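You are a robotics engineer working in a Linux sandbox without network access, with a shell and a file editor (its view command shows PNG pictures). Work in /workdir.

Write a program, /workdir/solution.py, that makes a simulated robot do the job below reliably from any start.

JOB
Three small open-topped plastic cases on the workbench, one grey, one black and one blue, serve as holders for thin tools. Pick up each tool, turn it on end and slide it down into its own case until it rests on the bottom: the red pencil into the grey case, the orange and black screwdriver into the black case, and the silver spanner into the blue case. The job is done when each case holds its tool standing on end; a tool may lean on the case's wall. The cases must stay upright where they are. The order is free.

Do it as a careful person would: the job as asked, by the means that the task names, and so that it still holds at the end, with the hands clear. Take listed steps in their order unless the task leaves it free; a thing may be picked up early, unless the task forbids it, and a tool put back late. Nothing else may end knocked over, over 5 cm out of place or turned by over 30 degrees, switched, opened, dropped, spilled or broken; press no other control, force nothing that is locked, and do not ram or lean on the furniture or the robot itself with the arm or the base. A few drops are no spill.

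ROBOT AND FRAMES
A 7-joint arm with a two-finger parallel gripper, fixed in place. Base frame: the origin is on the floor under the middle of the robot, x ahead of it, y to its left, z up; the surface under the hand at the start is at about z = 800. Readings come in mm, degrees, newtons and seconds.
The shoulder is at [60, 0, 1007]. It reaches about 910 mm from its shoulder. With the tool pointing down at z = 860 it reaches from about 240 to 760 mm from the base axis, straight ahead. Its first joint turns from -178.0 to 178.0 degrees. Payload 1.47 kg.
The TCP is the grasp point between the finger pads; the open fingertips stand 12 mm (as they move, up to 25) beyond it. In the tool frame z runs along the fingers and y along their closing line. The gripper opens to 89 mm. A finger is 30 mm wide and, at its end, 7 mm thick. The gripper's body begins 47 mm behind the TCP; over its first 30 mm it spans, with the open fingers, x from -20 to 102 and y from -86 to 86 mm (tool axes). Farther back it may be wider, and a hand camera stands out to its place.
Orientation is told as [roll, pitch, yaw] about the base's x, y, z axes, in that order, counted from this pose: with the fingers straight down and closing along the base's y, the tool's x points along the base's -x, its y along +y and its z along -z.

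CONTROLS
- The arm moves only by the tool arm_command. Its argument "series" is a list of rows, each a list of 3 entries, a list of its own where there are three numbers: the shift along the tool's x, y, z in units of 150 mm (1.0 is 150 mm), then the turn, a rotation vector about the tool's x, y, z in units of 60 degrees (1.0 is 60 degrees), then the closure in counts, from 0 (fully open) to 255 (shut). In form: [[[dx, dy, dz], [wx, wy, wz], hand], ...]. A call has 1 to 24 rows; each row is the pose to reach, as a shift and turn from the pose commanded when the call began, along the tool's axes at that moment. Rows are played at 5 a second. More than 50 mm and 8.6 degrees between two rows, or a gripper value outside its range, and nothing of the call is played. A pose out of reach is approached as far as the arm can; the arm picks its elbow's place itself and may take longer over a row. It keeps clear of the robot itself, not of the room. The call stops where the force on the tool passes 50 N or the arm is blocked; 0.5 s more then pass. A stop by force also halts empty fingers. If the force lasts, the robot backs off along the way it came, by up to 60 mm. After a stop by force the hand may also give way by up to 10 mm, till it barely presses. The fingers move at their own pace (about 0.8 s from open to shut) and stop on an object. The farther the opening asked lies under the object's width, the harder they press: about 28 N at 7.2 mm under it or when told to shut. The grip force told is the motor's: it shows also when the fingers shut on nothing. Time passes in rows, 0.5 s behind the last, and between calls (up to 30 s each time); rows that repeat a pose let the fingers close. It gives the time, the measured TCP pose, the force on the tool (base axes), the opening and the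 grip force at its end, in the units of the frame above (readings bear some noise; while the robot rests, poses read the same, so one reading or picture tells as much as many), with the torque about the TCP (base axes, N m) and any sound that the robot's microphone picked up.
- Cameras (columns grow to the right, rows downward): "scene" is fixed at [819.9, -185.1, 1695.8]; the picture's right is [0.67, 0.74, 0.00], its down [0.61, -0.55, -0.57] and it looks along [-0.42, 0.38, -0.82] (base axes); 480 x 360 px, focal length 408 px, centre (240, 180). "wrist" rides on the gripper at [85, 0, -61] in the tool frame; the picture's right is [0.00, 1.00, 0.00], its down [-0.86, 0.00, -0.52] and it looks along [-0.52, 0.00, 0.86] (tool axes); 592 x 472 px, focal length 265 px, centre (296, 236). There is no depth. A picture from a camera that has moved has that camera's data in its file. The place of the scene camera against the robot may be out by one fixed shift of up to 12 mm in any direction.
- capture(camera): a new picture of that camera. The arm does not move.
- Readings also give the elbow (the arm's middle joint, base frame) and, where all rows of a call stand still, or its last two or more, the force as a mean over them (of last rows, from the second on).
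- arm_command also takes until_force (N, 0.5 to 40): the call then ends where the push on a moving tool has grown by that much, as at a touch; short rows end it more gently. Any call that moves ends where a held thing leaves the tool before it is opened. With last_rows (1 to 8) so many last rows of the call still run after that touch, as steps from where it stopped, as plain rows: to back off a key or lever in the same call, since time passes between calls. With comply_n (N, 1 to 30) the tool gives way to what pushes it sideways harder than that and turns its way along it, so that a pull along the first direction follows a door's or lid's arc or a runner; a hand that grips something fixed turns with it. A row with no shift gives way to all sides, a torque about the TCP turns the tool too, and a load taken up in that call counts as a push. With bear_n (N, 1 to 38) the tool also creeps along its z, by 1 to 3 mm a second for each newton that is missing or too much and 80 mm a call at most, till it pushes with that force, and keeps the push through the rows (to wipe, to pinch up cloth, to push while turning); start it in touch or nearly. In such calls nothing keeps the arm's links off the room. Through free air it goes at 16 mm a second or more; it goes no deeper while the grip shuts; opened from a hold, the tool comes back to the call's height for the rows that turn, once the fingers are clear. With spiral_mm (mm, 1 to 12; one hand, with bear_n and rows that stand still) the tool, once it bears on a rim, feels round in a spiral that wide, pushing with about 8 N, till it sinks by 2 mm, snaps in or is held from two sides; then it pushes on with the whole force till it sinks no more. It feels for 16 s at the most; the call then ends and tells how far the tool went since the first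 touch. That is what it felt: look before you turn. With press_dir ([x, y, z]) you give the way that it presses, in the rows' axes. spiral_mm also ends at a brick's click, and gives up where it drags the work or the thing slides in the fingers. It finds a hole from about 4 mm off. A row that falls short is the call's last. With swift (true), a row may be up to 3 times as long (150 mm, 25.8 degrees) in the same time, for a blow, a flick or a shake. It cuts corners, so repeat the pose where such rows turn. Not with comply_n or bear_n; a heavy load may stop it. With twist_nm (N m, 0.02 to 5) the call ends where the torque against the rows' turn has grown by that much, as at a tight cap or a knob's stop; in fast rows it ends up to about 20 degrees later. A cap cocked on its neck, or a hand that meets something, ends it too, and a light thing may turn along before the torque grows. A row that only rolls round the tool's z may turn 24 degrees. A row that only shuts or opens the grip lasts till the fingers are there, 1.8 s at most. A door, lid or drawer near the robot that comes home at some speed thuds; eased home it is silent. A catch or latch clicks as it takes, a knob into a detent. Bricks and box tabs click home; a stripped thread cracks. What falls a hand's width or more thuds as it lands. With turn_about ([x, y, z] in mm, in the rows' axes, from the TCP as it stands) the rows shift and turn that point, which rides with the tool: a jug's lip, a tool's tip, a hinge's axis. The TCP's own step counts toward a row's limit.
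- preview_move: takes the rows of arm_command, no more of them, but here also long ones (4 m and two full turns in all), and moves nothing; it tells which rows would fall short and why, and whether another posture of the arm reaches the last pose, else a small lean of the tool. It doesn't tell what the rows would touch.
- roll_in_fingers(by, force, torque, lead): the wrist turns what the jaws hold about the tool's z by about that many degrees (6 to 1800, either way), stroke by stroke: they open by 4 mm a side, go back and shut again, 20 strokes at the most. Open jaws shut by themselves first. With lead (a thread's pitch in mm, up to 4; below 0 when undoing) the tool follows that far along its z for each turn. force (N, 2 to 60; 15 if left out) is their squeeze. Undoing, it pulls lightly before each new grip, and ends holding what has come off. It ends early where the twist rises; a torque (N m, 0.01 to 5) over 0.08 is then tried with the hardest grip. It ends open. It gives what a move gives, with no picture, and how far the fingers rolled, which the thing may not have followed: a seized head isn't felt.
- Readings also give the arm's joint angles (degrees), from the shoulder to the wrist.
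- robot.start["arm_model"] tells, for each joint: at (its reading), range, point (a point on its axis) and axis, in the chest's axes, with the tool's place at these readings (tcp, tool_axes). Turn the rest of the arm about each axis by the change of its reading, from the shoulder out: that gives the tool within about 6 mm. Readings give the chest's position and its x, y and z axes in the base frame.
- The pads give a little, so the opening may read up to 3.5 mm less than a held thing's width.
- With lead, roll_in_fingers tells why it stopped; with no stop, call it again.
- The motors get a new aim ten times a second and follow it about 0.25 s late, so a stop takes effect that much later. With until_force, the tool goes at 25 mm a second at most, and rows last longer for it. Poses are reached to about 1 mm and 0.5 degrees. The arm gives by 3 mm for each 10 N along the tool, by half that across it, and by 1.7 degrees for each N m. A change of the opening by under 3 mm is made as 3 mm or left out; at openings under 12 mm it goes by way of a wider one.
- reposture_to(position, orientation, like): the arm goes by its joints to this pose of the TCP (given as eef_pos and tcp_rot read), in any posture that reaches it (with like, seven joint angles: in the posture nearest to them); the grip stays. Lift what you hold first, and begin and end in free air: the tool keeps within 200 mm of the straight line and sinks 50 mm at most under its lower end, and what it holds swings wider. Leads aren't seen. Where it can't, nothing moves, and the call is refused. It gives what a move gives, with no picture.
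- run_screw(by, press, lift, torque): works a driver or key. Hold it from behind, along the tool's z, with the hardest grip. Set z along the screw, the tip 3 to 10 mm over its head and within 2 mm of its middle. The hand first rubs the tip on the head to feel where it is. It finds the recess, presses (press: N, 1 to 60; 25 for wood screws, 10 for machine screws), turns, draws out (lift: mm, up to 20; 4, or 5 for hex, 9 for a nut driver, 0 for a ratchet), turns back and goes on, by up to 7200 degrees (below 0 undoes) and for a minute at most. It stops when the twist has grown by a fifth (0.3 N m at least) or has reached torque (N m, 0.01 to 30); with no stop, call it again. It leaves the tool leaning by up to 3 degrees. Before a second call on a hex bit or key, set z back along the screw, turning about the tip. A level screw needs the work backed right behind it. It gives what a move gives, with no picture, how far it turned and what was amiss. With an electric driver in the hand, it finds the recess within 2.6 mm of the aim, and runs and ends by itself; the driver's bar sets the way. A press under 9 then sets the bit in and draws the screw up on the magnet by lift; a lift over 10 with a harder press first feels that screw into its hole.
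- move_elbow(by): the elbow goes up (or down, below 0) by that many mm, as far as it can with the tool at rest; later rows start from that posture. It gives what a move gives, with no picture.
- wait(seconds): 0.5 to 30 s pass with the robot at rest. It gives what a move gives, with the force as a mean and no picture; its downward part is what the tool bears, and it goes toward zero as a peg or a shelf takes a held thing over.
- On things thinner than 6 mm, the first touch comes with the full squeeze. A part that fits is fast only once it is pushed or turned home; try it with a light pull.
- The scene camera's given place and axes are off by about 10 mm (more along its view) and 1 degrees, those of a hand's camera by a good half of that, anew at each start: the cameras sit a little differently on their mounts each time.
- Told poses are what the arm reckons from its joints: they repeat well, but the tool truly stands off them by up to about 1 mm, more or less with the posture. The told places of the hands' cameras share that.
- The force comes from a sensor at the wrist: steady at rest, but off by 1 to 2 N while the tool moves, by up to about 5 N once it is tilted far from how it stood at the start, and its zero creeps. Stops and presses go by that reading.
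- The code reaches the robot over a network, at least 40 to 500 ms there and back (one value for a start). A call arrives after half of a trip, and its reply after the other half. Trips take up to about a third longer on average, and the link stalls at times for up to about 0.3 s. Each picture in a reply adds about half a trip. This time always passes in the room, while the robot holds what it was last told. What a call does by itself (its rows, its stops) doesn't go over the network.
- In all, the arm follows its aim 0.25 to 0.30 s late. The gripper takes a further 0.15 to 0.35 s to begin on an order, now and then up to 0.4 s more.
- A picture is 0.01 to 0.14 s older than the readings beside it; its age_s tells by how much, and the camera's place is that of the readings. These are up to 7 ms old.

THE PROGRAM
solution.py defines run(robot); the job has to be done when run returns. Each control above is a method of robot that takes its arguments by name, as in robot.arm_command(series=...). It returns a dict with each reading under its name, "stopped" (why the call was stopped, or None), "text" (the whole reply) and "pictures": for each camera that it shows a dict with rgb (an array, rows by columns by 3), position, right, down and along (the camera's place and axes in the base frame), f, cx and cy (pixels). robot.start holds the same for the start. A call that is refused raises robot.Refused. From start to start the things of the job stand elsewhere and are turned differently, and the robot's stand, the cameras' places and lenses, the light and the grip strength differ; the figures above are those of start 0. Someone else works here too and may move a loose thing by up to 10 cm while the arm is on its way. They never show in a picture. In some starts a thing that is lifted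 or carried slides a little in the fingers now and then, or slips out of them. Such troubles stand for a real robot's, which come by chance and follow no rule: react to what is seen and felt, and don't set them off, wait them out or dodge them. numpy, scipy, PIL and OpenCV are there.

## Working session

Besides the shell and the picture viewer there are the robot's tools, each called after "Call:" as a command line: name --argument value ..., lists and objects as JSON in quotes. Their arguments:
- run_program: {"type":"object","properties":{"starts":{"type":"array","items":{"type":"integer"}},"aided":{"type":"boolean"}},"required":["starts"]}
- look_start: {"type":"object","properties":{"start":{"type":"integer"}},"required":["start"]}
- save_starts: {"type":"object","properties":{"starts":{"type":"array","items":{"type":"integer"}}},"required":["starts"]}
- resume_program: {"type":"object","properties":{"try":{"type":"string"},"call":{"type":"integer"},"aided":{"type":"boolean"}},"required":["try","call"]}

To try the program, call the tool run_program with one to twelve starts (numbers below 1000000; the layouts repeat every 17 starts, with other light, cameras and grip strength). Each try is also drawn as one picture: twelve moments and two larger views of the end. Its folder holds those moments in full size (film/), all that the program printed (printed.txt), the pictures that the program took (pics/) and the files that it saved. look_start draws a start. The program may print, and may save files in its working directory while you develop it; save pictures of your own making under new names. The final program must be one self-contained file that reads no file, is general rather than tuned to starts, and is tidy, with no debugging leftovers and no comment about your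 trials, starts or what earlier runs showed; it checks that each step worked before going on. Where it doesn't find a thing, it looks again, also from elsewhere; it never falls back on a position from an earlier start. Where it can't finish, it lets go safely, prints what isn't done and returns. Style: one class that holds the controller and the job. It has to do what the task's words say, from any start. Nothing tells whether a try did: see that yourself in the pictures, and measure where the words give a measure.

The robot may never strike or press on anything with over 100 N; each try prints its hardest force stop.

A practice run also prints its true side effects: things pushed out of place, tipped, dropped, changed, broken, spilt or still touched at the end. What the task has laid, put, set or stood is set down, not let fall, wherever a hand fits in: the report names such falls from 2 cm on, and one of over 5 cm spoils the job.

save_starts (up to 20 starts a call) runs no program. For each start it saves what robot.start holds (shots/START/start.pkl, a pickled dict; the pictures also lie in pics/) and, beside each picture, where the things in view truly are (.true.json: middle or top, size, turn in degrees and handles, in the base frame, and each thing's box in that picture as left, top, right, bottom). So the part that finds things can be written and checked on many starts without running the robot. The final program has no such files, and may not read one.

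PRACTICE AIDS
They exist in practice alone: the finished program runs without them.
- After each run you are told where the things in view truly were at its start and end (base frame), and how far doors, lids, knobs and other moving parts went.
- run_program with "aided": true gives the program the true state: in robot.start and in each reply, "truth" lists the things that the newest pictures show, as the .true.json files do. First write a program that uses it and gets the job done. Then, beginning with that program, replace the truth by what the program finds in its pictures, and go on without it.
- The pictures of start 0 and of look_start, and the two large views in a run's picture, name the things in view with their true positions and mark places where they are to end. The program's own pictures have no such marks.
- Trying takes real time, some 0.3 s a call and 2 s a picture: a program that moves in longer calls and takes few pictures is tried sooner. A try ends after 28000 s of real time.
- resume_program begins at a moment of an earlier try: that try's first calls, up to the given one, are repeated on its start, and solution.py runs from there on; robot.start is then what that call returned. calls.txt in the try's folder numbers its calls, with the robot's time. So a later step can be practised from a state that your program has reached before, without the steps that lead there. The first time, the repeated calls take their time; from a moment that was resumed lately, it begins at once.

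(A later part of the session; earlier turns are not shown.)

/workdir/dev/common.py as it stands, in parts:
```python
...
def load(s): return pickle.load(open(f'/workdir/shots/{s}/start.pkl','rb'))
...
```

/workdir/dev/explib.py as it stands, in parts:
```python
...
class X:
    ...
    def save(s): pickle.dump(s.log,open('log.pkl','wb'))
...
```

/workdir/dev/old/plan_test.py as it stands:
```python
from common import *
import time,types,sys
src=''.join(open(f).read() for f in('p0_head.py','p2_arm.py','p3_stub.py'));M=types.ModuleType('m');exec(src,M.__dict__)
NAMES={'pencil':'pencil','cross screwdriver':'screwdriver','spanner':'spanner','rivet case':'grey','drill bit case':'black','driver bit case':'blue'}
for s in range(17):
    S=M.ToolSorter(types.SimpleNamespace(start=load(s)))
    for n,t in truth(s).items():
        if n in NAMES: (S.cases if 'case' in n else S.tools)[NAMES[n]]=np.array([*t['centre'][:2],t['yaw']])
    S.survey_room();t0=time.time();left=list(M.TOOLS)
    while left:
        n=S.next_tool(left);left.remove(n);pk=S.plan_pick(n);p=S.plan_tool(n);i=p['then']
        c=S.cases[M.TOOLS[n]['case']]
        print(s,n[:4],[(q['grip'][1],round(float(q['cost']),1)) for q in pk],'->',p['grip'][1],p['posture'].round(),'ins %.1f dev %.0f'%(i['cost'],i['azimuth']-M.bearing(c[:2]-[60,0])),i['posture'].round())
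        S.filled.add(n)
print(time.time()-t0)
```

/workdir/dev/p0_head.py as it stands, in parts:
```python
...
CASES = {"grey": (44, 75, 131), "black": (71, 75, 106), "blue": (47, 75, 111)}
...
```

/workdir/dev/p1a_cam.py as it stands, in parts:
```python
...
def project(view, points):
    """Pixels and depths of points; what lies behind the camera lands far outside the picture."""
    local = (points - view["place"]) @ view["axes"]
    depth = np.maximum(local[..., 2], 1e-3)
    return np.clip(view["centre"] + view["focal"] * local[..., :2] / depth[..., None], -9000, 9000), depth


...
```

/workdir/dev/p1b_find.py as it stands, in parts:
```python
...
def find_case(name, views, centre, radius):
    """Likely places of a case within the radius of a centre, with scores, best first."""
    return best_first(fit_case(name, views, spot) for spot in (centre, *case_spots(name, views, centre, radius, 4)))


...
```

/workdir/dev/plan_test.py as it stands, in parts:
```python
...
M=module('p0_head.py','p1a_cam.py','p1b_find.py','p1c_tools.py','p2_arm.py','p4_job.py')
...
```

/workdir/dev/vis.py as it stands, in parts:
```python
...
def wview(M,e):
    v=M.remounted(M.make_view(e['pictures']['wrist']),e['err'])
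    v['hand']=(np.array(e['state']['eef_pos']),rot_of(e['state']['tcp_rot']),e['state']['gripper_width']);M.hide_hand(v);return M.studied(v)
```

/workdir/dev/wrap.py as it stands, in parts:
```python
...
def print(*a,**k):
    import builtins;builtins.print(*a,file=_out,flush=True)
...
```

```bash
cd /workdir/dev; cat p4_job.py; cat wrap.py; cat m_shift.py; cat summ2.py; cat replay.py; cat ed.py
```

```text
    # ------------------------------------------------------------ looking

    def wrist_view(self, picture=None):
        """A view of the wrist camera, by default a new one."""
        picture = picture or self.robot.capture(camera="wrist")["pictures"]["wrist"]
        view = remounted(make_view(picture), self.mount_error)
        view["hand"] = (self.position, self.frame, self.spread)
        hide_hand(view)
        return view

    def scene_view(self):
        view = make_view(self.robot.capture(camera="scene")["pictures"]["scene"])
        return studied(dict(view, place=view["place"] + self.scene_shift))

    def look_at(self, target, unlike):
        """Go where the wrist camera has the target close before it; its view, or None if out of reach."""
        for posture in self.plan_view(target, [view["place"] for view in unlike]):
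            if self.travel(posture):
                return dict(studied(self.wrist_view()), posture=posture)
        return None

    def sweep(self, stations):
        """Views of the bench from stations high round the robot."""
        views = []
        for angle, radius, height, roll, tilt in stations:
            azimuth = self.outward + angle
            position = np.array([*self.shoulder[:2], BENCH + height]) + radius * heading(azimuth)
            postures, _ = self.postures_for([position], [hand_frame(azimuth + roll, tilt)], 30)
            if len(postures):
                costs = (self.awkwardness(postures) + np.abs(postures - self.joints).max(1) / 300
                         + self.risk(postures, self.obstacles(), self.spread, 60))
                if self.travel(postures[np.argmin(costs)]):
                    views.append(self.wrist_view())
        return views

    def survey(self):
        """Calibrate the wrist camera on a sweep over the bench and find the things in its views."""
        self.set_fingers(FULL_OPENING)
        views = [self.first_view]
        for stations in SWEEPS:
            views += self.sweep(stations)
            error, agreeing = calibrate(views) if len(views) > 3 else (None, 0)
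            if agreeing > 300:
                break
        require(agreeing > 50, "the wrist camera could not be calibrated")
        self.mount_error = error
        views = [remounted(view, error) for view in views]
        for view in views:
            hide_hand(view)
        views = [studied(view) for view in views]
        for name in CASES:
            place, score = find_case(name, views, self.middle, 650)[0]
            if score > CASE_SEEN + 0.05:
                self.cases[name] = place
        for name in TOOLS:
            place, score = find_tool(name, views, self.cases, self.middle, 650)[0]
            if score > PATTERN_SEEN:
                self.tools[name] = place
        self.align_scene_camera()
        self.survey_room()

    def align_scene_camera(self):
        """Shift the scene camera so that it shows the cases where the wrist camera found them."""
        scene = self.scene_view()
        fits = {name: find_case(name, [scene], place[:2], 60)[0] for name, place in self.cases.items()}
        seen = {name: place * [1, 1, 0] for name, (place, score) in fits.items() if score > CASE_SEEN}
        if seen:
            self.scene_shift = np.median([self.cases[name] * [1, 1, 0] - seen[name] for name in seen], 0)
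            self.scene_places = {name: place + self.scene_shift for name, place in seen.items()}

    def hints(self, known, find):
        """Spots worth a close look: the known one, then what the scene camera and new sweeps suggest."""
        if known is not None:
            yield known[:2]
        for stations in (None, *SWEEPS):
            views = [studied(view) for view in self.sweep(stations)] if stations else [self.scene_view()]
            spots = [place[:2] for place, score in (find(views) if views else [])
                     if score > HINT and np.linalg.norm(place[:2] - self.shoulder[:2]) < 950]
            yield from spots[:1]

    def seek_case(self, name):
        """Measure the place of a case from close by; return the view that showed it."""
        for spot in self.hints(self.cases.get(name), lambda views: find_case(name, views, self.middle, 650)):
            views = []
            while len(views) < 2 and (view := self.look_at(np.array([*spot, BENCH + CASES[name][2]]), views)):
                views.append(view)
                place, score = find_case(name, [view], spot, 130)[0]
                if score > CASE_SEEN:
                    self.cases[name] = place
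                    self.survey_room()
                    return view
        raise RuntimeError(f"the {name} case was not found")

    def seek_tool(self, name):
        """Measure the place of a tool on the bench from close by."""
        for spot in self.hints(self.tools.get(name),
                               lambda views: find_tool(name, views, self.cases, self.middle, 650)):
            views = []
            while len(views) < 2 and (view := self.look_at(np.array([*spot, BENCH]), views)):
                views.append(view)
                fits = [(*trace_tool(name, view, place), score)
                        for place, score in find_tool(name, views, self.cases, spot, 190) if score > HINT]
                if not fits:
                    continue
                place, sharpness, score = max(fits, key=lambda fit: fit[1] + 2 * fit[2])
                central = len(views) > 1 or np.linalg.norm(place[:2] - spot) < 60
                if central and score > PATTERN_SEEN and sharpness > TOOLS[name]["outline"]:
                    self.tools[name] = place
                    self.survey_room()
                    return
                if sharpness > TOOLS[name]["outline"] or score > PATTERN_SEEN:
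                    spot = place[:2]
        self.tools.pop(name, None)
        raise LookupError("it was not found on the bench")

    def see_seat(self, droops=(-15, 45)):
        """Measure how the held tool sits in the fingers; return how far its foot is from where it was."""
        name, grip, seat = self.held
        view = self.wrist_view()
        view = studied(dict(view, place=(view["place"] - self.position) @ self.frame,
                            axes=self.frame.T @ view["axes"], open=np.ones_like(view["open"])))
        seen, score = trace_held(name, grip, view, seat, np.subtract(droops, grip["tilt"]))
        require(score > SEAT_SEEN, "it does not sit in the fingers as it should")
        self.held = (name, grip, seen)
        return np.linalg.norm(held_ends(name, grip, seen)[0] - held_ends(name, grip, seat)[0])

    def case_has_moved(self, name):
        """Whether the scene camera shows the case away from where it last showed it."""
        last = self.scene_places.get(name, self.cases[name])
        place, score = find_case(name, [self.scene_view()], last[:2], 130)[0]
        if score < CASE_SEEN + 0.15:
            return False
        self.scene_places[name] = place
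        return np.linalg.norm(place[:2] - last[:2]) > 20

    def stands_in_case(self, name):
        """Look into the tool's case again from where it was seen empty, and note whether it is filled now."""
        case = TOOLS[name]["case"]
        before, stood = self.empty_case
        self.filled.add(name)
        require(self.travel(before["posture"]), "its case could not be looked into")
        after = studied(self.wrist_view())
        place, score = find_case(case, [after], self.cases[case][:2], 60)[0]
        if score > CASE_SEEN:
            self.cases[case] = place
        else:
            self.seek_case(case)
        if change_in_case(case, (before, after), (stood, self.cases[case])) < CHANGE_SEEN:
            self.filled.remove(name)
        return name in self.filled

    # ------------------------------------------------------------ the job

    def pick(self, name, plan):
        """Close the fingers on a tool on the bench as planned."""
        if plan["cost"] >= BLOCKED:
            raise LookupError("no way to take it was found")
        grip, planned = plan["grip"], self.tools[name]
        self.set_fingers(max(plan["opening"], 50))
        require(self.travel(plan["posture"]), "the hand did not get over it")
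        for _ in range(4):
            place, sharpness = trace_tool(name, studied(self.wrist_view()), self.tools[name])
            require(sharpness > 0.8 * TOOLS[name]["outline"] and np.abs(place - planned).max() < 12,
                    "it is no longer where it lay")
            change, self.tools[name] = place - self.tools[name], place
            if np.abs(change).max() < 3:
                break
            self.state = self.robot.wait(seconds=1)
        seat = first_seat(name, grip)
        position, frame = self.grip_pose(name, grip, place, seat)
        stroke = (finger_tip(grip["width"]) - finger_tip(plan["opening"])) * np.cos(np.radians(grip["tilt"]))
        self.set_fingers(plan["opening"])
        require(self.move(position + 45 * UP, frame, step=15), "the way down to it was blocked")
        self.move(position - (stroke + 9) * UP, frame, step=4, until_force=2.5)
        require(abs(self.position[2] + stroke + 1.5 - position[2]) < 4.5, "the fingers did not reach the bench")
        self.move(self.position + (stroke + 0.7) * UP, frame)
        self.set_fingers(0)
        require(abs(self.spread - grip["width"]) < 2 + 0.12 * grip["width"], "the fingers missed it")
        self.held = (name, dict(grip, skew=0), seat)
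        del self.tools[name]

    def lay_down(self):
        """Lay the held tool down at a free place."""
        name, grip, seat = self.held
        plan = self.plan_lay_down()
        require(plan["cost"] < BLOCKED, "there is no free place for it")
        position, frame = self.grip_pose(name, grip, plan["place"], seat)
        over = self.inverse(position + LIFT * UP, frame, plan["posture"], 8)[0][0]
        require(self.travel(over) and self.move(position + 60 * UP, frame, step=15), "it was not brought to a free place")
        self.move(position - 10 * UP, frame, step=5, until_force=6)
        self.release()
        self.tools[name] = plan["place"]

    def release(self):
        """Open the fingers and bring the hand up from among the things."""
        self.held = None
        self.set_fingers(min(self.spread + 20, FULL_OPENING))
        self.rise(np.clip(BENCH + 200 - self.position[2], 20, 160))
        self.set_fingers(FULL_OPENING)

    def line_up(self):
        """Bring the held tool upright over the middle of its case; return the hand's azimuth."""
        case = TOOLS[self.held[0]]["case"]
        for _ in range(4):
            droop = self.held[2][3]
            plan = self.plan_insertion(*self.held)
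            require(plan["cost"] < BLOCKED, "there is no room at its case")
            require(self.travel(plan["posture"]), "it was not brought to its case")
            for _ in range(3):
                require(self.move(*self.upright_pose(*self.held, plan["azimuth"], CASES[case][2] + ABOVE_RIM), step=15),
                        "it was not brought over its case")
                steady = self.see_seat() < 8
                if steady or abs(self.held[2][3] - droop) > 10:
                    break
            if self.case_has_moved(case):
                self.seek_case(case)
            elif steady:
                return plan["azimuth"]
        raise RuntimeError("it does not stay put in the fingers")

    def lower(self, position, frame):
        """Move down gently; False if something was touched on the way."""
        return self.move(position, frame, step=5, until_force=2)

    def foot_height(self):
        return (self.position + self.frame @ held_ends(*self.held)[0])[2] - BENCH

    def insert(self, azimuth):
        """Slide the tool down until it touches the bottom; if it meets anything else, draw it out again."""
        rim = CASES[TOOLS[self.held[0]]["case"]][2]
        position, frame = self.resting_pose(*self.held, azimuth)
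        if self.lower(*self.upright_pose(*self.held, azimuth, rim - 30)) and self.lower(position + 25 * UP, frame):
            if not self.lower(position - 12 * UP, frame) and self.foot_height() < CASE_FLOOR + 18:
                return True
        self.move(*self.upright_pose(*self.held, azimuth, self.foot_height() + 10), step=8)
        self.move(*self.upright_pose(*self.held, azimuth, rim + ABOVE_RIM), step=12)
        return False

    def let_go(self, azimuth):
        """Leave the tool standing and take the hand away from it, backwards and then up."""
        name, grip, _ = self.held
        self.held = None
        self.filled.add(name)
        self.move(self.position + 1.2 * UP)
        self.set_fingers(grip["width"] + 35)
        self.move(self.position - RETREAT * heading(azimuth) + 5 * UP, step=10)
        self.move(self.position - 25 * heading(azimuth) + 80 * UP, step=15)
        self.set_fingers(FULL_OPENING)

    def stow(self, name):
        """Put one tool into its case, first shifting it to a free place if it cannot be gripped where it lies."""
        case = TOOLS[name]["case"]
        self.empty_case = (self.seek_case(case), self.cases[case])
        self.seek_tool(name)
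        plan = self.plan_tool(name)
        if plan["cost"] >= BLOCKED:
            self.pick(name, self.plan_pick(name, ways_to_hold(name)))
            self.rise(LIFT)
            self.lay_down()
            self.seek_tool(name)
            plan = self.plan_tool(name)
        self.pick(name, plan)
        require(self.see_seat((-8, 8)) < 16, "it was gripped at the wrong place")
        self.rise(LIFT)
        self.see_seat()
        for _ in range(3):
            azimuth = self.line_up()
            if self.insert(azimuth):
                self.let_go(azimuth)
                require(self.stands_in_case(name), "it does not stand in its case")
                return
            self.see_seat()
            self.seek_case(case)
        raise RuntimeError("it does not go into its case")

    def recover(self, name):
        """Free the hand after a setback, and note where to look for a tool that has left it."""
        if self.gripping() and self.position[2] > BENCH + 60:
            with contextlib.suppress(*self.setbacks):
                self.lay_down()
                return
        if self.gripping():
            with contextlib.suppress(*self.setbacks):
                self.lower(self.position * [1, 1, 0] + (BENCH + FINGER_REACH) * UP, self.frame)
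        held, spot, case = self.held, self.position[:2], self.cases.get(TOOLS[name]["case"])
        self.release()
        if held:
            self.tools[name] = np.array([*spot, 0])
            if np.linalg.norm(spot - case[:2]) < 120:
                with contextlib.suppress(*self.setbacks):
                    self.stands_in_case(name)

    def attempt(self, name):
        """Stow one tool, beginning anew after each setback unless it is lost or out of reach."""
        for _ in range(ATTEMPTS):
            try:
                self.stow(name)
            except self.setbacks as setback:
                print(f"Setback with the {name}: {setback}.")
                self.recover(name)
                if isinstance(setback, LookupError):
                    return
            if name in self.filled:
                return

    def work(self):
        """Stow the tools, the handiest first, come back to those that gave trouble, and tell how the job stands."""
        try:
            self.survey()
            for _ in range(ROUNDS):
                waiting = [name for name in TOOLS if name not in self.filled]
                while waiting:
                    name = self.next_tool(waiting)
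                    waiting.remove(name)
                    self.attempt(name)
        except self.setbacks as setback:
            print(f"Stopping: {setback}.")
        for name, tool in TOOLS.items():
            print(f"The {name} {'stands' if name in self.filled else 'is NOT'} in the {tool['case']} case.")


# ---- development wrapper
import pickle as _pk, time as _tm, sys as _sys
_NAMES={'pencil':'pencil','cross screwdriver':'screwdriver','spanner':'spanner','rivet case':'grey','drill bit case':'black','driver bit case':'blue'}
_out=open('dev.txt','w');_S=[None]
def print(*a,**k):
    import builtins;builtins.print(*a,file=_out,flush=True)
class _Spy:
    def __init__(s,r):
        s.r=r;s.Refused=r.Refused;s.log=[];s.truth={};s.last=r.start;s.job=None;s.n=0
        s.start=r.start;s.note('start',{},r.start)
    def note(s,name,k,o):
        if 'eef_pos' in o: s.last={a:b for a,b in o.items() if a not in('pictures','truth')}
        tr={_NAMES[t['name']]:t for t in (o.get('truth') or []) if t['name'] in _NAMES} if o.get('pictures') else {}
        s.truth.update(tr)
        f=_sys._getframe(2);st=[]
        while f: st.append(f.f_code.co_name);f=f.f_back
        j=s.job
        s.log.append(dict(n=s.n,call=name,args={a:b for a,b in k.items() if a!='series'},stack=st[:st.index('run')] if 'run' in st else st,state=s.last,pictures=o.get('pictures'),truth=tr,
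                          held=j and j.held,stopped=o.get('stopped'),cpu=_tm.process_time(),err=j and j.mount_error,cases=j and dict(j.cases),tools=j and dict(j.tools),filled=j and set(j.filled)))
        if o.get('stopped') and 'as was asked' not in o['stopped'] or 'out of reach' in o['text'] or 'sound' in o['text']:
            print('   !',s.n,name,s.last['time'],st[1:4],[l[:150] for l in o['text'].split('\n') if 'stop' in l or 'reach' in l or 'sound' in l])
    def __getattr__(s,name):
        def call(**k):
            try: o=getattr(s.r,name)(**k)
            except s.Refused as e: print('   ! refused',name,str(e)[:150],np.array(k.get('like',0)));raise
            s.n+=1;s.note(name,k,o);return o
        return call
def _trace(fn,show):
    def g(*a,**k):
        r=fn(*a,**k);print('  ',_S[0].n,_sys._getframe(1).f_code.co_name,fn.__name__,show(a,r));return r
    return g
def _off(a,r):
    if isinstance(r,list): r=r[0]
    t=_S[0].truth.get(a[0])
    if r[0] is None: return a[0]+' none'
    if not t: return '%s %s %.2f'%(a[0],r[0],r[1])
    d=r[0]-[*t['centre'][:2],t['yaw']];d[2]=wrap(d[2],360 if a[0] in TOOLS else 90 if a[0]=='black' else 180)
    return '%s err %s %.2f'%(a[0],d,r[1])
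def _held(a,r):
    t=_S[0].log[-1]['truth'].get(a[0]);j=_S[0].job
    e=held_poses(a[1],r[0][None])[0][0]-j.frame.T@(t['centre']-j.position) if t else ''
    return '%s %d seat %s %.2f err %s tilt %s w %s'%(a[0],a[1]['at'],r[0],r[1],e,t and t['tilt'],j.spread)
find_case=_trace(find_case,_off);find_tool=_trace(find_tool,_off);trace_tool=_trace(trace_tool,_off);trace_held=_trace(trace_held,_held)
calibrate=_trace(calibrate,lambda a,r:(len(a[0]),r))
def _show(a,r):
    n=[n for n in TOOLS if TOOLS[n]['case']==a[0]][0];t=_S[0].truth.get(n);return '%s %.0f'%(n,r)+(' tilt %s z %s'%(t['tilt'],t['foot_top_z']) if t else '')
change_in_case=_trace(change_in_case,_show)
_pick=ToolSorter.pick
def pick(s,name,plan):
    g=plan.get('grip')
    if not g or g['tilt'] or g['skew'] or 'section' not in g: print('   PICK',_S[0].n,name,g and {k:g[k] for k in ('at','down','tilt','skew')},round(plan['cost'],1))
    _pick(s,name,plan)
ToolSorter.pick=pick
ToolSorter.foot_height=_trace(ToolSorter.foot_height,lambda a,r:round(r,1))
def run(robot):
    np.set_printoptions(precision=1,suppress=True,linewidth=170)
    spy=_S[0]=_Spy(robot)
    try:
        spy.job=ToolSorter(spy);spy.job.work()
    except BaseException:
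        import traceback;print(traceback.format_exc());raise
    finally:
        print('time',spy.last['time'],'calls',spy.n,'cpu',_tm.process_time())
        for e in spy.log:
            for p in (e['pictures'] or {}).values(): p['rgb']=np.asarray(p['rgb'])
        _pk.dump(spy.log,open('log.pkl','wb'))

_stow=ToolSorter.stow;_done=set()
def stow(s,name):
    if name not in _done:
        _done.add(name);rng=np.random.default_rng(int(abs(s.position[0]*10)))
        case=TOOLS[name]['case'];s.empty_case=(s.seek_case(case),s.cases[case]);s.seek_tool(name)
        tilt,skew=[(42,0),(30,0),(30,25),(42,0),(42,25),(0,25)][rng.integers(6)]
        ways=[dict(at=at,width=w,down=d,tilt=t,skew=k,cost=rng.uniform(0,10)) for (at,w),d,t,k in itertools.product(TOOLS[name]['holds'],(-1,1),{tilt,-tilt},{skew,-skew})]
        s.pick(name,s.plan_pick(name,ways));s.rise(LIFT);s.lay_down();s.stands_in_case(name)
        global ways_to_grip
        _w=ways_to_grip
        ways_to_grip=lambda n:[g for g in _w(n) if g['tilt']]
        try: return _stow(s,name)
        finally: ways_to_grip=_w
    _stow(s,name)
ToolSorter.stow=stow
import sys,glob,re,numpy as np
for d in sorted(glob.glob('/workdir/runs/'+sys.argv[1]+'*'),key=lambda d:(d.split('/')[-1][:3],int(d.split('start')[1]))):
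    try: L=open(d+'/dev.txt').read().split('\n')
    except OSError: continue
    print('==',d.split('/')[-1],[l for l in L if l.startswith('time')][0][:20],' '.join('%s:%s/%s'%(m[1][:4],m[2],m[3]) for l in L for m in [re.search(r'change_in_case (\w+) (\d+) tilt (\d+)',l)] if m),'feet',[l.split()[-1] for l in L if 'foot_height' in l],
          'grips',sorted({m[1][:4]+m[2] for l in L for m in [re.search(r'trace_held (\w+) (-?\d+)',l)] if m}))
    for l in L:
        m=re.search(r'(find_case|find_tool|trace_tool) (\w+) err \[(.*?)\] (-?[\d.]+)',l);show=False
        if m:
            e=np.abs(np.array(m[3].split(),float));sc=float(m[4]);scene='case_has_moved' in l or '<dictcomp>' in l or 'align_scene' in l
            if scene: show='case_has_moved' in l and sc>.7 and e[:2].max()>16
            elif 'seek_tool trace_tool' in l: show=e.max()>5 and sc>.72
            else: show=e[:2].max()>5 or e[2]>4 or sc<dict(find_case=.62,find_tool=.68,trace_tool=.45)[m[1]]
            scene0='survey find_tool' in l or scene
        elif 'trace_held' in l:
            m=re.search(r'seat \[(.*?)\] (-?[\d.]+) err (\[(.*?)\])?',l);st=np.array(m[1].split(),float)
            show=float(m[2])<.38 or (m[4] and np.abs(np.array(m[4].split(),float)).max()>5) or abs(st[0])>8 or abs(st[3])>19
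        elif 'calibrate' in l: scene0=False;show=int(re.search(r'(\d+)\)\)',l)[1])<800
        elif 'change_in_case' in l or 'foot_height' in l or 'stands in' in l or l.startswith('time') or not l.strip(): pass
        else: show=True
        if show and 'PICK' in l: l=l.replace("'",'')
        if show: print('  ',re.sub(r'\s+',' ',l)[:170])
from plan_test import *
def at(run,n):
    L=pickle.load(open(f'/workdir/runs/{run}/log.pkl','rb'));s=int(run.split('start')[1])%17
    S=setup(s,False);e=L[n];S.state=e['state'];S.cases=dict(e['cases']);S.tools=dict(e['tools']);S.filled=set(e['filled']);S.held=e['held'];S.mount_error=e['err'];S.survey_room();return S,L
def sub(f,*pairs):
    s=open(f).read()
    for a,b in pairs:
        assert s.count(a)==1,(f,a,s.count(a))
        s=s.replace(a,b)
    open(f,'w').write(s)
def between(f,a,b,new):
    s=open(f).read();i=s.index(a);j=s.index(b,i) if b else len(s)
    open(f,'w').write(s[:i]+new+s[j:])
```

```bash
cd /workdir; ls runs | tail -20; cat runs/011*start118/dev.txt | cut -c1-220
```

```text
009_start102
009_start103
009_start104
009_start105
009_start106
009_start107
009_start108
009_start109
009_start110
009_start111
009_start112
009_start113
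010_start114
010_start115
010_start116
010_start117
011_start118
011_start119
011_start120
011_start121
   13 survey calibrate (5, (array([ -8.1,   5.5, -10.7,   0.3,  -0.1,   0.2]), 888))
   13 survey find_case grey err [ 3.  -3.  -0.9] 0.79
   13 survey find_case black err [ 0.6 -2.7  0.5] 0.97
   13 survey find_case blue err [ 0.  -2.6 -2.2] 1.01
   13 survey find_tool pencil err [ 2.5 -1.7  0.2] 0.93
   13 survey find_tool screwdriver err [ 1.  -1.5 -1.6] 0.84
   13 survey find_tool spanner err [ 0.8 -1.6 -0.4] 0.84
   14 align_scene_camera find_case grey err [ 3.  -0.7  0.5] 0.73
   14 align_scene_camera find_case black err [ 5.8 -1.5  0.1] 0.85
   14 align_scene_camera find_case blue err [ 4.5 -0.6 -0.1] 0.89
   16 seek_case find_case blue err [-0.5  1.4 -0.6] 0.88
   18 seek_tool find_tool spanner err [ 0.1 -0.8 -0.4] 0.89
   18 seek_tool trace_tool spanner err [ 0.7 -1.1  0. ] 1.10
   18 seek_tool trace_tool spanner err [  2.7   0.7 179.9] 0.54
   PICK 18 spanner {'at': 10, 'down': -1, 'tilt': 42, 'skew': 0} 1.3
   24 pick trace_tool spanner err [ 0.9 -0.6  0.3] 1.02
   39 stands_in_case find_case blue err [-1.1  1.1 -0.1] 0.88
   39 stands_in_case change_in_case spanner 2 tilt 1 z [798.0, 809.0]
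   41 seek_case find_case blue err [-0.7  1.3 -0. ] 0.87
   44 seek_tool find_tool spanner err [ 2.1  0.8 -0.8] 0.88
   44 seek_tool trace_tool spanner err [ 1.2 -0.6 -0.2] 1.04
   44 seek_tool trace_tool spanner err [  3.3   0.9 179.7] 0.54
   44 seek_tool trace_tool spanner err [-136.5  140.7 -121.1] 0.19
   PICK 44 spanner {'at': -46, 'down': 1, 'tilt': -15, 'skew': 0} 6.5
   49 pick trace_tool spanner err [ 0.6 -1.8 -0.4] 0.94
Setback with the spanner: the fingers missed it.
   59 seek_case find_case blue err [ 1.  -2.9 -0.4] 0.83
   62 seek_tool find_tool spanner err [ 3.1  0.1 -0.6] 0.88
   62 seek_tool trace_tool spanner err [ 2.1 -0.6 -0.4] 1.17
   62 seek_tool trace_tool spanner err [  4.4   1.2 178.8] 0.54
   64 seek_tool find_tool spanner err [ 2.1 -0.6 -0.6] 0.89
   64 seek_tool trace_tool spanner err [ 1.1 -0.4 -0.4] 1.05
   64 seek_tool trace_tool spanner err [  3.3   0.8 179.5] 0.61
   69 pick trace_tool spanner err [2.1 0.6 0.1] 0.89
   75 see_seat trace_held spanner 40 seat [ 3.1 20.  -2.5  0.9] 0.57 err [ 1.7 -2.3 -1.7] tilt 1 w 18.0
   77 see_seat trace_held spanner 40 seat [10.6 21.3  0.4 -3.2] 0.42 err [ 9.8 -0.  -3.4] tilt 1 w 18.0
   83 see_seat trace_held spanner 40 seat [ 5.2 20.4 -2.3  1.5] 0.62 err [ 1.7 -1.9 -2.5] tilt 94 w 17.1
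   85 see_seat trace_held spanner 40 seat [ 5.7 20.5 -2.6  1.9] 0.62 err [ 2.3 -2.8 -3. ] tilt 89 w 17.1
   86 case_has_moved find_case blue err [-0.2 -2.5 -0.4] 0.89
   89 insert foot_height 6.1
   98 stands_in_case find_case blue err [0.3 1.  3.7] 0.80
   98 stands_in_case change_in_case spanner 362 tilt 85 z [802.0, 978.0]
   100 seek_case find_case black err [ 0.7  0.1 -0.6] 0.82
   103 seek_tool find_tool screwdriver err [ 2.9 -1.3 -1.6] 0.87
   103 seek_tool trace_tool screwdriver err [ 2.7 -0.3 -0.5] 0.88
   103 seek_tool trace_tool screwdriver err [108.1   3.7 175.8] 0.36
   103 seek_tool trace_tool screwdriver err [124.   -7.3 159.8] 0.24
   103 seek_tool trace_tool screwdriver err [  6.2 -14.7  22.9] 0.23
   PICK 103 screwdriver {'at': 48, 'down': -1, 'tilt': 42, 'skew': -25} 1.8
   110 pick trace_tool screwdriver err [ 1.9 -2.1 -1.4] 0.57
   128 stands_in_case find_case black err [ 0.6  0.  -0.2] 0.82
   128 stands_in_case change_in_case screwdriver 33 tilt 0 z [800.0, 831.0]
   130 seek_case find_case black err [ 1.6 -0.9 -0. ] 0.82
   133 seek_tool find_tool screwdriver err [ 1.3 -0.3 -0.8] 0.87
   133 seek_tool trace_tool screwdriver err [ 1.6  1.2 -0.8] 0.87
   133 seek_tool trace_tool screwdriver err [ 35.7 102.3 174.7] 0.44
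   133 seek_tool trace_tool screwdriver err [  15.3  120.7 -158.5] 0.24
   133 seek_tool trace_tool screwdriver err [15.7 -0.6 18.1] 0.20
   PICK 133 screwdriver {'at': 38, 'down': -1, 'tilt': 15, 'skew': 0} 7.6
   137 pick trace_tool screwdriver err [ 0.4 -0.4 -0.6] 0.80
   143 see_seat trace_held screwdriver 38 seat [  0.9  16.8  -0.6 -18.4] 0.53 err [ 0.6 -0.5  0.9] tilt 3 w 5.9
   145 see_seat trace_held screwdriver 38 seat [  1.   17.4  -0.9 -14.1] 0.53 err [ 0.3 -0.7  2.8] tilt 6 w 5.9
Setback with the screwdriver: it was not brought to its case.
   154 seek_case find_case grey err [ 3.2 -2.4  0.7] 0.74
   157 seek_tool find_tool pencil err [ 1.5 -0.8  0.2] 0.94
   157 seek_tool trace_tool pencil err [ 1.6 -0.8  0. ] 0.88
   157 seek_tool trace_tool pencil err [ -10.6   -1.8 -179.9] 0.60
   PICK 157 pencil {'at': -35, 'down': 1, 'tilt': 42, 'skew': 0} 1.5
   162 pick trace_tool pencil err [ 2.  -1.1  0. ] 0.51
   ! 165 arm_command 303.2 ['pick', 'pick', 'stow'] ['stops so far: 1, the hardest at 50 N', 'stopped in row 14: the force on the tool passed its limit at 50 N (the readings are from after the stop); the commanded pose i
   178 stands_in_case find_case grey err [-1.6 -1.8  0.9] 0.73
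   178 stands_in_case change_in_case pencil 190 tilt 18 z [799.0, 809.0]
   180 seek_case find_case grey err [ 3.  -2.4  1. ] 0.72
   182 seek_tool find_tool pencil err [1.7 0.7 0. ] 0.93
   182 seek_tool trace_tool pencil err [ 1.6 -0.3  0. ] 0.94
   182 seek_tool trace_tool pencil err [ -3.9  -9.8 179.9] 0.74
   PICK 182 pencil {'at': 62, 'down': -1, 'tilt': -15, 'skew': 0} 7.9
   185 pick trace_tool pencil err [ 0.9 -0.9 -0. ] 0.82
Setback with the pencil: the fingers did not reach the bench.
The pencil stands in the grey case.
The screwdriver stands in the black case.
The spanner stands in the blue case.
time 353.5 calls 191 cpu 47.014191286
```

```bash
cd /workdir/dev; cat d9.py; cat plan_test.py; cat vis.py; cat d7.py
```

```text
from plan_test import *
out=[];ims=[]
for run,L in logs(sys.argv[1]):
    W=wrist(L)
    for i,e in enumerate(W):
        if e['stack'][1:2]==['stands_in_case']:
            b=[w for w in W[:i] if 'seek_case' in w['stack'] and not w['held'] and np.abs(np.subtract(w['state']['eef_pos'],e['state']['eef_pos'])).max()<15][-1]
            vs=[wview(M,x) for x in (b,e)]
            c=min(e['cases'],key=lambda c:np.linalg.norm(M.project(vs[1],np.array([*e['cases'][c][:2],910]))[0]-[296,180]))
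            n=[n for n in M.TOOLS if M.TOOLS[n]['case']==c][0]
            pl=[M.find_case(c,[v],e['cases'][c][:2],60)[0] for v in vs]
            filled=n in e['truth'] and e['truth'][n]['centre'][2]>870
            out.append((c,bool(filled),M.change_in_case(c,vs,[p[0] for p in pl]),run[4:],(pl[1][0]-pl[0][0]).round(1).tolist(),round(pl[1][1],2)))
for o in sorted(out): print(*o)
from vis import *
M=module('p0_head.py','p1a_cam.py','p1b_find.py','p1c_tools.py','p2_arm.py','p4_job.py')
NAMES={'pencil':'pencil','cross screwdriver':'screwdriver','spanner':'spanner','rivet case':'grey','drill bit case':'black','driver bit case':'blue'}
def setup(s,know=True):
    S=M.ToolSorter(types.SimpleNamespace(start=load(s),Refused=OSError))
    for n,t in truth(s).items():
        if n in NAMES and know: (S.cases if 'case' in n else S.tools)[NAMES[n]]=np.array([*t['centre'][:2],t['yaw']])
    S.survey_room();return S
if __name__=='__main__':
  for s in range(17):
    S=setup(s,False)
    if s in (0,5,6,16):
      def travel(q):
        st,c=S.route(q);print('    sweep',q.round(),len(st),round(c,1));S.state=dict(S.state,**{'joint angles':q});return False
      S.travel=travel
      for sw in M.SWEEPS: S.sweep(sw)
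    S=setup(s);t0=time.time();left=list(M.TOOLS);out=''
    while left:
        n=S.next_tool(left);left.remove(n);p=S.plan_tool(n);g=p['grip'];seat=M.first_seat(n,g);i=S.plan_insertion(n,g,seat)
        cn=M.TOOLS[n]['case'];c=S.cases[cn];pos,fr=S.resting_pose(n,g,seat,i['azimuth'])
        sp=np.vstack([M.finger_spheres(g['width']),M.HAND_SPHERES]);gap=M.box_distance(pos+sp[:,:3]@fr.T,c,M.CASES[cn],800+M.CASES[cn][2])-sp[:,3]
        out+=' | %s %d %.1f ins %.1f gap %.0f/%.0f'%(n[:4],g['at'],p['cost'],i['cost'],gap[:16].min(),gap[16:].min())
        S.filled.add(n)
    print(s,out,'%.0fs'%(time.time()-t0))
from common import *
import types,glob,time,sys,os
def module(*files):
    M=types.ModuleType('m');exec(compile(''.join(open('/workdir/dev/'+f).read() for f in files),'src','exec'),M.__dict__);return M
def logs(pat='00[567]*'):
    for d in sorted(glob.glob('/workdir/runs/'+pat)):
        if os.path.exists(d+'/log.pkl'): yield d.split('/')[-1],pickle.load(open(d+'/log.pkl','rb'))
def wrist(L): return [e for e in L if e['pictures'] and 'wrist' in e['pictures']]
def cal(M,name,L):
    f='/workdir/dev/cal.pkl';C=pickle.load(open(f,'rb')) if os.path.exists(f) else {}
    if name not in C:
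        W=wrist(L);C[name]=M.calibrate([M.make_view(w['pictures']['wrist']) for w in W[:1]+[w for w in W[1:] if w['state']['eef_pos'][2]>1000 and w['state']['gripper_width']>50][:8]])[0];pickle.dump(C,open(f,'wb'))
    return C[name]
def prep(M,v):
    v['light']=np.log(np.float32(v['rgb']).mean(-1)+12);v['colours']=M.colour_maps(v);v['edges']=[M.edge_field(v,b) for b in (2.,1.)];return v
def view(M,e,err,full=True):
    v=M.remounted(M.make_view(e['pictures']['wrist']),err)
    M.hide_hand(v,np.array(e['state']['eef_pos']),rot_of(e['state']['tcp_rot']),e['state']['gripper_width'])
    return prep(M,v) if full else v
def tplace(t): return np.array([*t['centre'][:2],t['yaw']],float)
def first_truth(L):
    T={}
    for e in L:
        for n,t in e['truth'].items(): T.setdefault(n,t)
    return T
def wview(M,e):
    v=M.remounted(M.make_view(e['pictures']['wrist']),e['err'])
    v['hand']=(np.array(e['state']['eef_pos']),rot_of(e['state']['tcp_rot']),e['state']['gripper_width']);M.hide_hand(v);return M.studied(v)
from plan_test import *
for s in range(17):
    S=setup(s);t0=time.time();left=list(M.TOOLS);out=''
    while left:
        n=S.next_tool(left);left.remove(n);p=S.plan_tool(n);g=p.get('grip',{})
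        out+=' | %s %s tilt %s %.1f'%(n[:4],g.get('at'),g.get('tilt'),p['cost']);S.filled.add(n)
    print(s,out,'%.0fs'%(time.time()-t0))
print(M.outline_distance(np.array([[*S.patch.mean(0),0],[0,0,0]]),S.patch))
```

```bash
cd /workdir/dev; cat > f1.py <<'E'
from replay import *
import cv2
L=pickle.load(open('/workdir/runs/011_start118/log.pkl','rb'))
rows=[]
for a,b,c in ((100,128,'black'),(154,178,'grey')):
    vs=[wview(M,L[i]) for i in (a,b)]
    print(L[a]['state']['eef_pos'],L[b]['state']['eef_pos'],L[a]['state']['tcp_rot'],L[b]['state']['tcp_rot'])
    pl=[M.find_case(c,[v],L[b]['cases'][c][:2],60)[0] for v in vs]
    print(pl)
    ims=[]
    for v,p in zip(vs,pl):
        px=M.project(v,np.array([*p[0][:2],800+M.CASES[c][2]]))[0].astype(int)
        im=v['rgb'].copy()
        im=cv2.resize(im[max(px[1]-80,0):px[1]+80,px[0]-80:px[0]+80],(480,480),interpolation=cv2.INTER_CUBIC)
        ims.append(im)
    rows.append(np.hstack(ims))
from PIL import Image
Image.fromarray(np.vstack(rows)).save('/workdir/view/f1.png')
for i in range(158,170):
    e=L[i];print(i,e['call'],e['stack'][:3],e['args'],e['state']['eef_pos'],e['state']['tcp_rot'],e['state']['wrist_force'],e['state']['gripper_width'],e['stopped'])
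print(L[165]['state']['text'])
print(L[162]['truth'])
E
python f1.py
```

```text
[629.1, -169.6, 1128.5] [629.3, -169.0, 1127.6] [0.1, 27.2, -167.9] [0.0, 27.0, -167.8]
[(array([ 718.8, -146.9,   10.5]), np.float64(0.8248508185697093)), (array([ 718.6, -147. ,   10.8]), np.float64(0.8166598858729395))]
[501.8, -435.8, 1093.8] [503.0, -435.4, 1093.8] [0.2, 26.9, 107.1] [0.1, 27.1, 107.2]
[(array([ 528.2, -514.4,   -4.3]), np.float64(0.7386163324715119)), (array([ 523.4, -513.8,   -4.1]), np.float64(0.7301947252492083))]
158 arm_command ['set_fingers', 'pick', 'pick'] {} [431.9, -121.4, 970.7] [-8.3, 19.2, 34.8] [-0.2, 0.0, 0.1] 49.6 None
159 reposture_to ['hop', 'follow', '<genexpr>'] {'position': [438.64912916560377, -68.31997553014969, 887.1626137199266], 'orientation': [11.337819427615809, 0.5486943515420324, 116.15111836770642], 'like': [-25.749323663379272, -3.32038431593792, 18.821450761258767, 133.0970773600887, -6.465437077203511, 59.42953794442488, 60.59476666451562]} [438.2, -69.0, 887.2] [11.3, 0.6, 116.1] [-0.4, 0.1, -0.2] 49.6 None
160 reposture_to ['hop', 'follow', '<genexpr>'] {'position': [449.48288370697645, -68.07563463875688, 893.680704653653], 'orientation': [-22.658113229062515, 6.4107831132850475, 154.91003062238318], 'like': [-30.390406068695448, -13.106007802771085, 11.481310635064037, 146.65488933939417, 36.90739004675088, 43.53532554418308, -21.837184686462997]} [449.4, -67.7, 894.4] [-22.7, 6.4, 154.9] [-0.8, -0.3, -0.5] 49.6 None
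161 reposture_to ['hop', 'follow', '<genexpr>'] {'position': [410.47681803438013, -174.9152356998295, 899.6155797323206], 'orientation': [-4.325554366790383e-13, 41.999999999999375, -175.98880000000023], 'like': [-44.3808121373909, -22.912015605542173, 13.462621270128077, 160.10977867878833, 81.01478009350177, 27.670651088366157, -104.77436937292599]} [410.4, -175.0, 900.1] [0.1, 42.0, -176.1] [-1.2, 0.0, -0.2] 49.6 None
162 capture ['wrist_view', 'pick', 'pick'] {'camera': 'wrist'} [410.4, -175.0, 900.1] [0.1, 42.0, -176.1] [-1.2, 0.0, -0.2] 49.6 None
163 arm_command ['set_fingers', 'pick', 'pick'] {} [410.4, -174.8, 900.0] [0.1, 42.0, -176.1] [-1.2, 0.1, -0.2] 29.4 None
164 arm_command ['move', 'pick', 'pick'] {} [410.7, -175.2, 874.4] [0.0, 42.0, -175.7] [-1.5, -0.1, -0.1] 29.4 None
165 arm_command ['move', 'pick', 'pick'] {'until_force': 2.5} [410.9, -174.9, 828.7] [0.0, 42.0, -176.1] [-1.5, 0.2, 0.7] 29.4 stopped in row 14: the force on the tool passed its limit at 50 N (the readings are from after the stop); the commanded pose is now the measured one
166 arm_command ['move', 'pick', 'pick'] {} [410.6, -174.9, 829.4] [0.1, 42.0, -176.1] [-1.5, 0.0, -0.1] 29.4 None
167 arm_command ['set_fingers', 'pick', 'pick'] {} [410.6, -174.9, 829.3] [0.1, 42.0, -176.1] [-1.5, 0.1, -0.1] 7.8 None
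168 arm_command ['move', 'rise', 'stow'] {} [410.8, -174.8, 938.7] [0.1, 42.0, -176.1] [-1.3, 0.0, -0.2] 7.8 None
169 reposture_to ['hop', 'follow', '<genexpr>'] {'position': [401.83235775544676, -208.97614999035625, 943.2841048369767], 'orientation': [2.893674670196314, 39.22163900474698, -143.89966685780192], 'like': [-56.57539447339315, -15.422444017479348, 6.920842856205398, 143.52080963496124, 50.65799263888054, 57.31629313817764, -115.61677865277363]} [402.2, -209.5, 944.0] [2.8, 39.3, -144.1] [-1.5, -0.3, -0.4] 7.8 None
time: 303.2
eef_pos: [410.9, -174.9, 828.7]
tcp_rot: [0.0, 42.0, -176.1]
wrist_force: [-1.5, 0.2, 0.7]
torque: [-0.02, -0.12, -0.03]
gripper_width: 29.4
gripper_force: 0.4
joint angles: [-42.4, -7.2, 12.2, 156.9, 105.7, 24.2, -133.0]
elbow: [78.0, -2.0, 1304.1]
joints allow a turn about the tool's z of: [310.0, -40.0]
chest position: [0.0, 0.0, 1006.9]
chest axes: [[1.0, 0.0, 0.0], [0.0, 1.0, 0.0], [0.0, 0.0, 1.0]]
stops so far: 1, the hardest at 50 N
stopped in row 14: the force on the tool passed its limit at 50 N (the readings are from after the stop); the commanded pose is now the measured one
{'pencil': {'name': 'pencil', 'centre': [397.0, -175.0, 804.0], 'size': [172.0, 8.0, 8.0], 'yaw': -176.0, 'tilt': 0, 'foot_top_z': [800.0, 808.0]}, 'grey': {'name': 'rivet case', 'centre': [525.0, -512.0, 865.0], 'size': [44.0, 75.0, 131.0], 'yaw': 175.0, 'tilt': 0, 'foot_top_z': [800.0, 931.0]}, 'screwdriver': {'name': 'cross screwdriver', 'centre': [298.0, -403.0, 815.0], 'size': [204.0, 34.0, 31.0], 'yaw': -90.0, 'tilt': 0, 'foot_top_z': [800.0, 831.0], 'handles': [[299.0, -346.0, 815.0]]}, 'black': {'name': 'drill bit case', 'centre': [718.0, -147.0, 853.0], 'size': [71.0, 75.0, 106.0], 'yaw': -169.0, 'tilt': 0, 'foot_top_z': [800.0, 906.0]}, 'spanner':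 {'name': 'spanner', 'centre': [586.0, -287.0, 890.0], 'size': [174.0, 30.0, 9.0], 'yaw': -7.0, 'tilt': 85, 'foot_top_z': [802.0, 978.0], 'handles': [[585.0, -288.0, 891.0]]}, 'blue': {'name': 'driver bit case', 'centre': [560.0, -278.0, 855.0], 'size': [47.0, 75.0, 111.0], 'yaw': 96.0, 'tilt': 0, 'foot_top_z': [800.0, 911.0]}}
```

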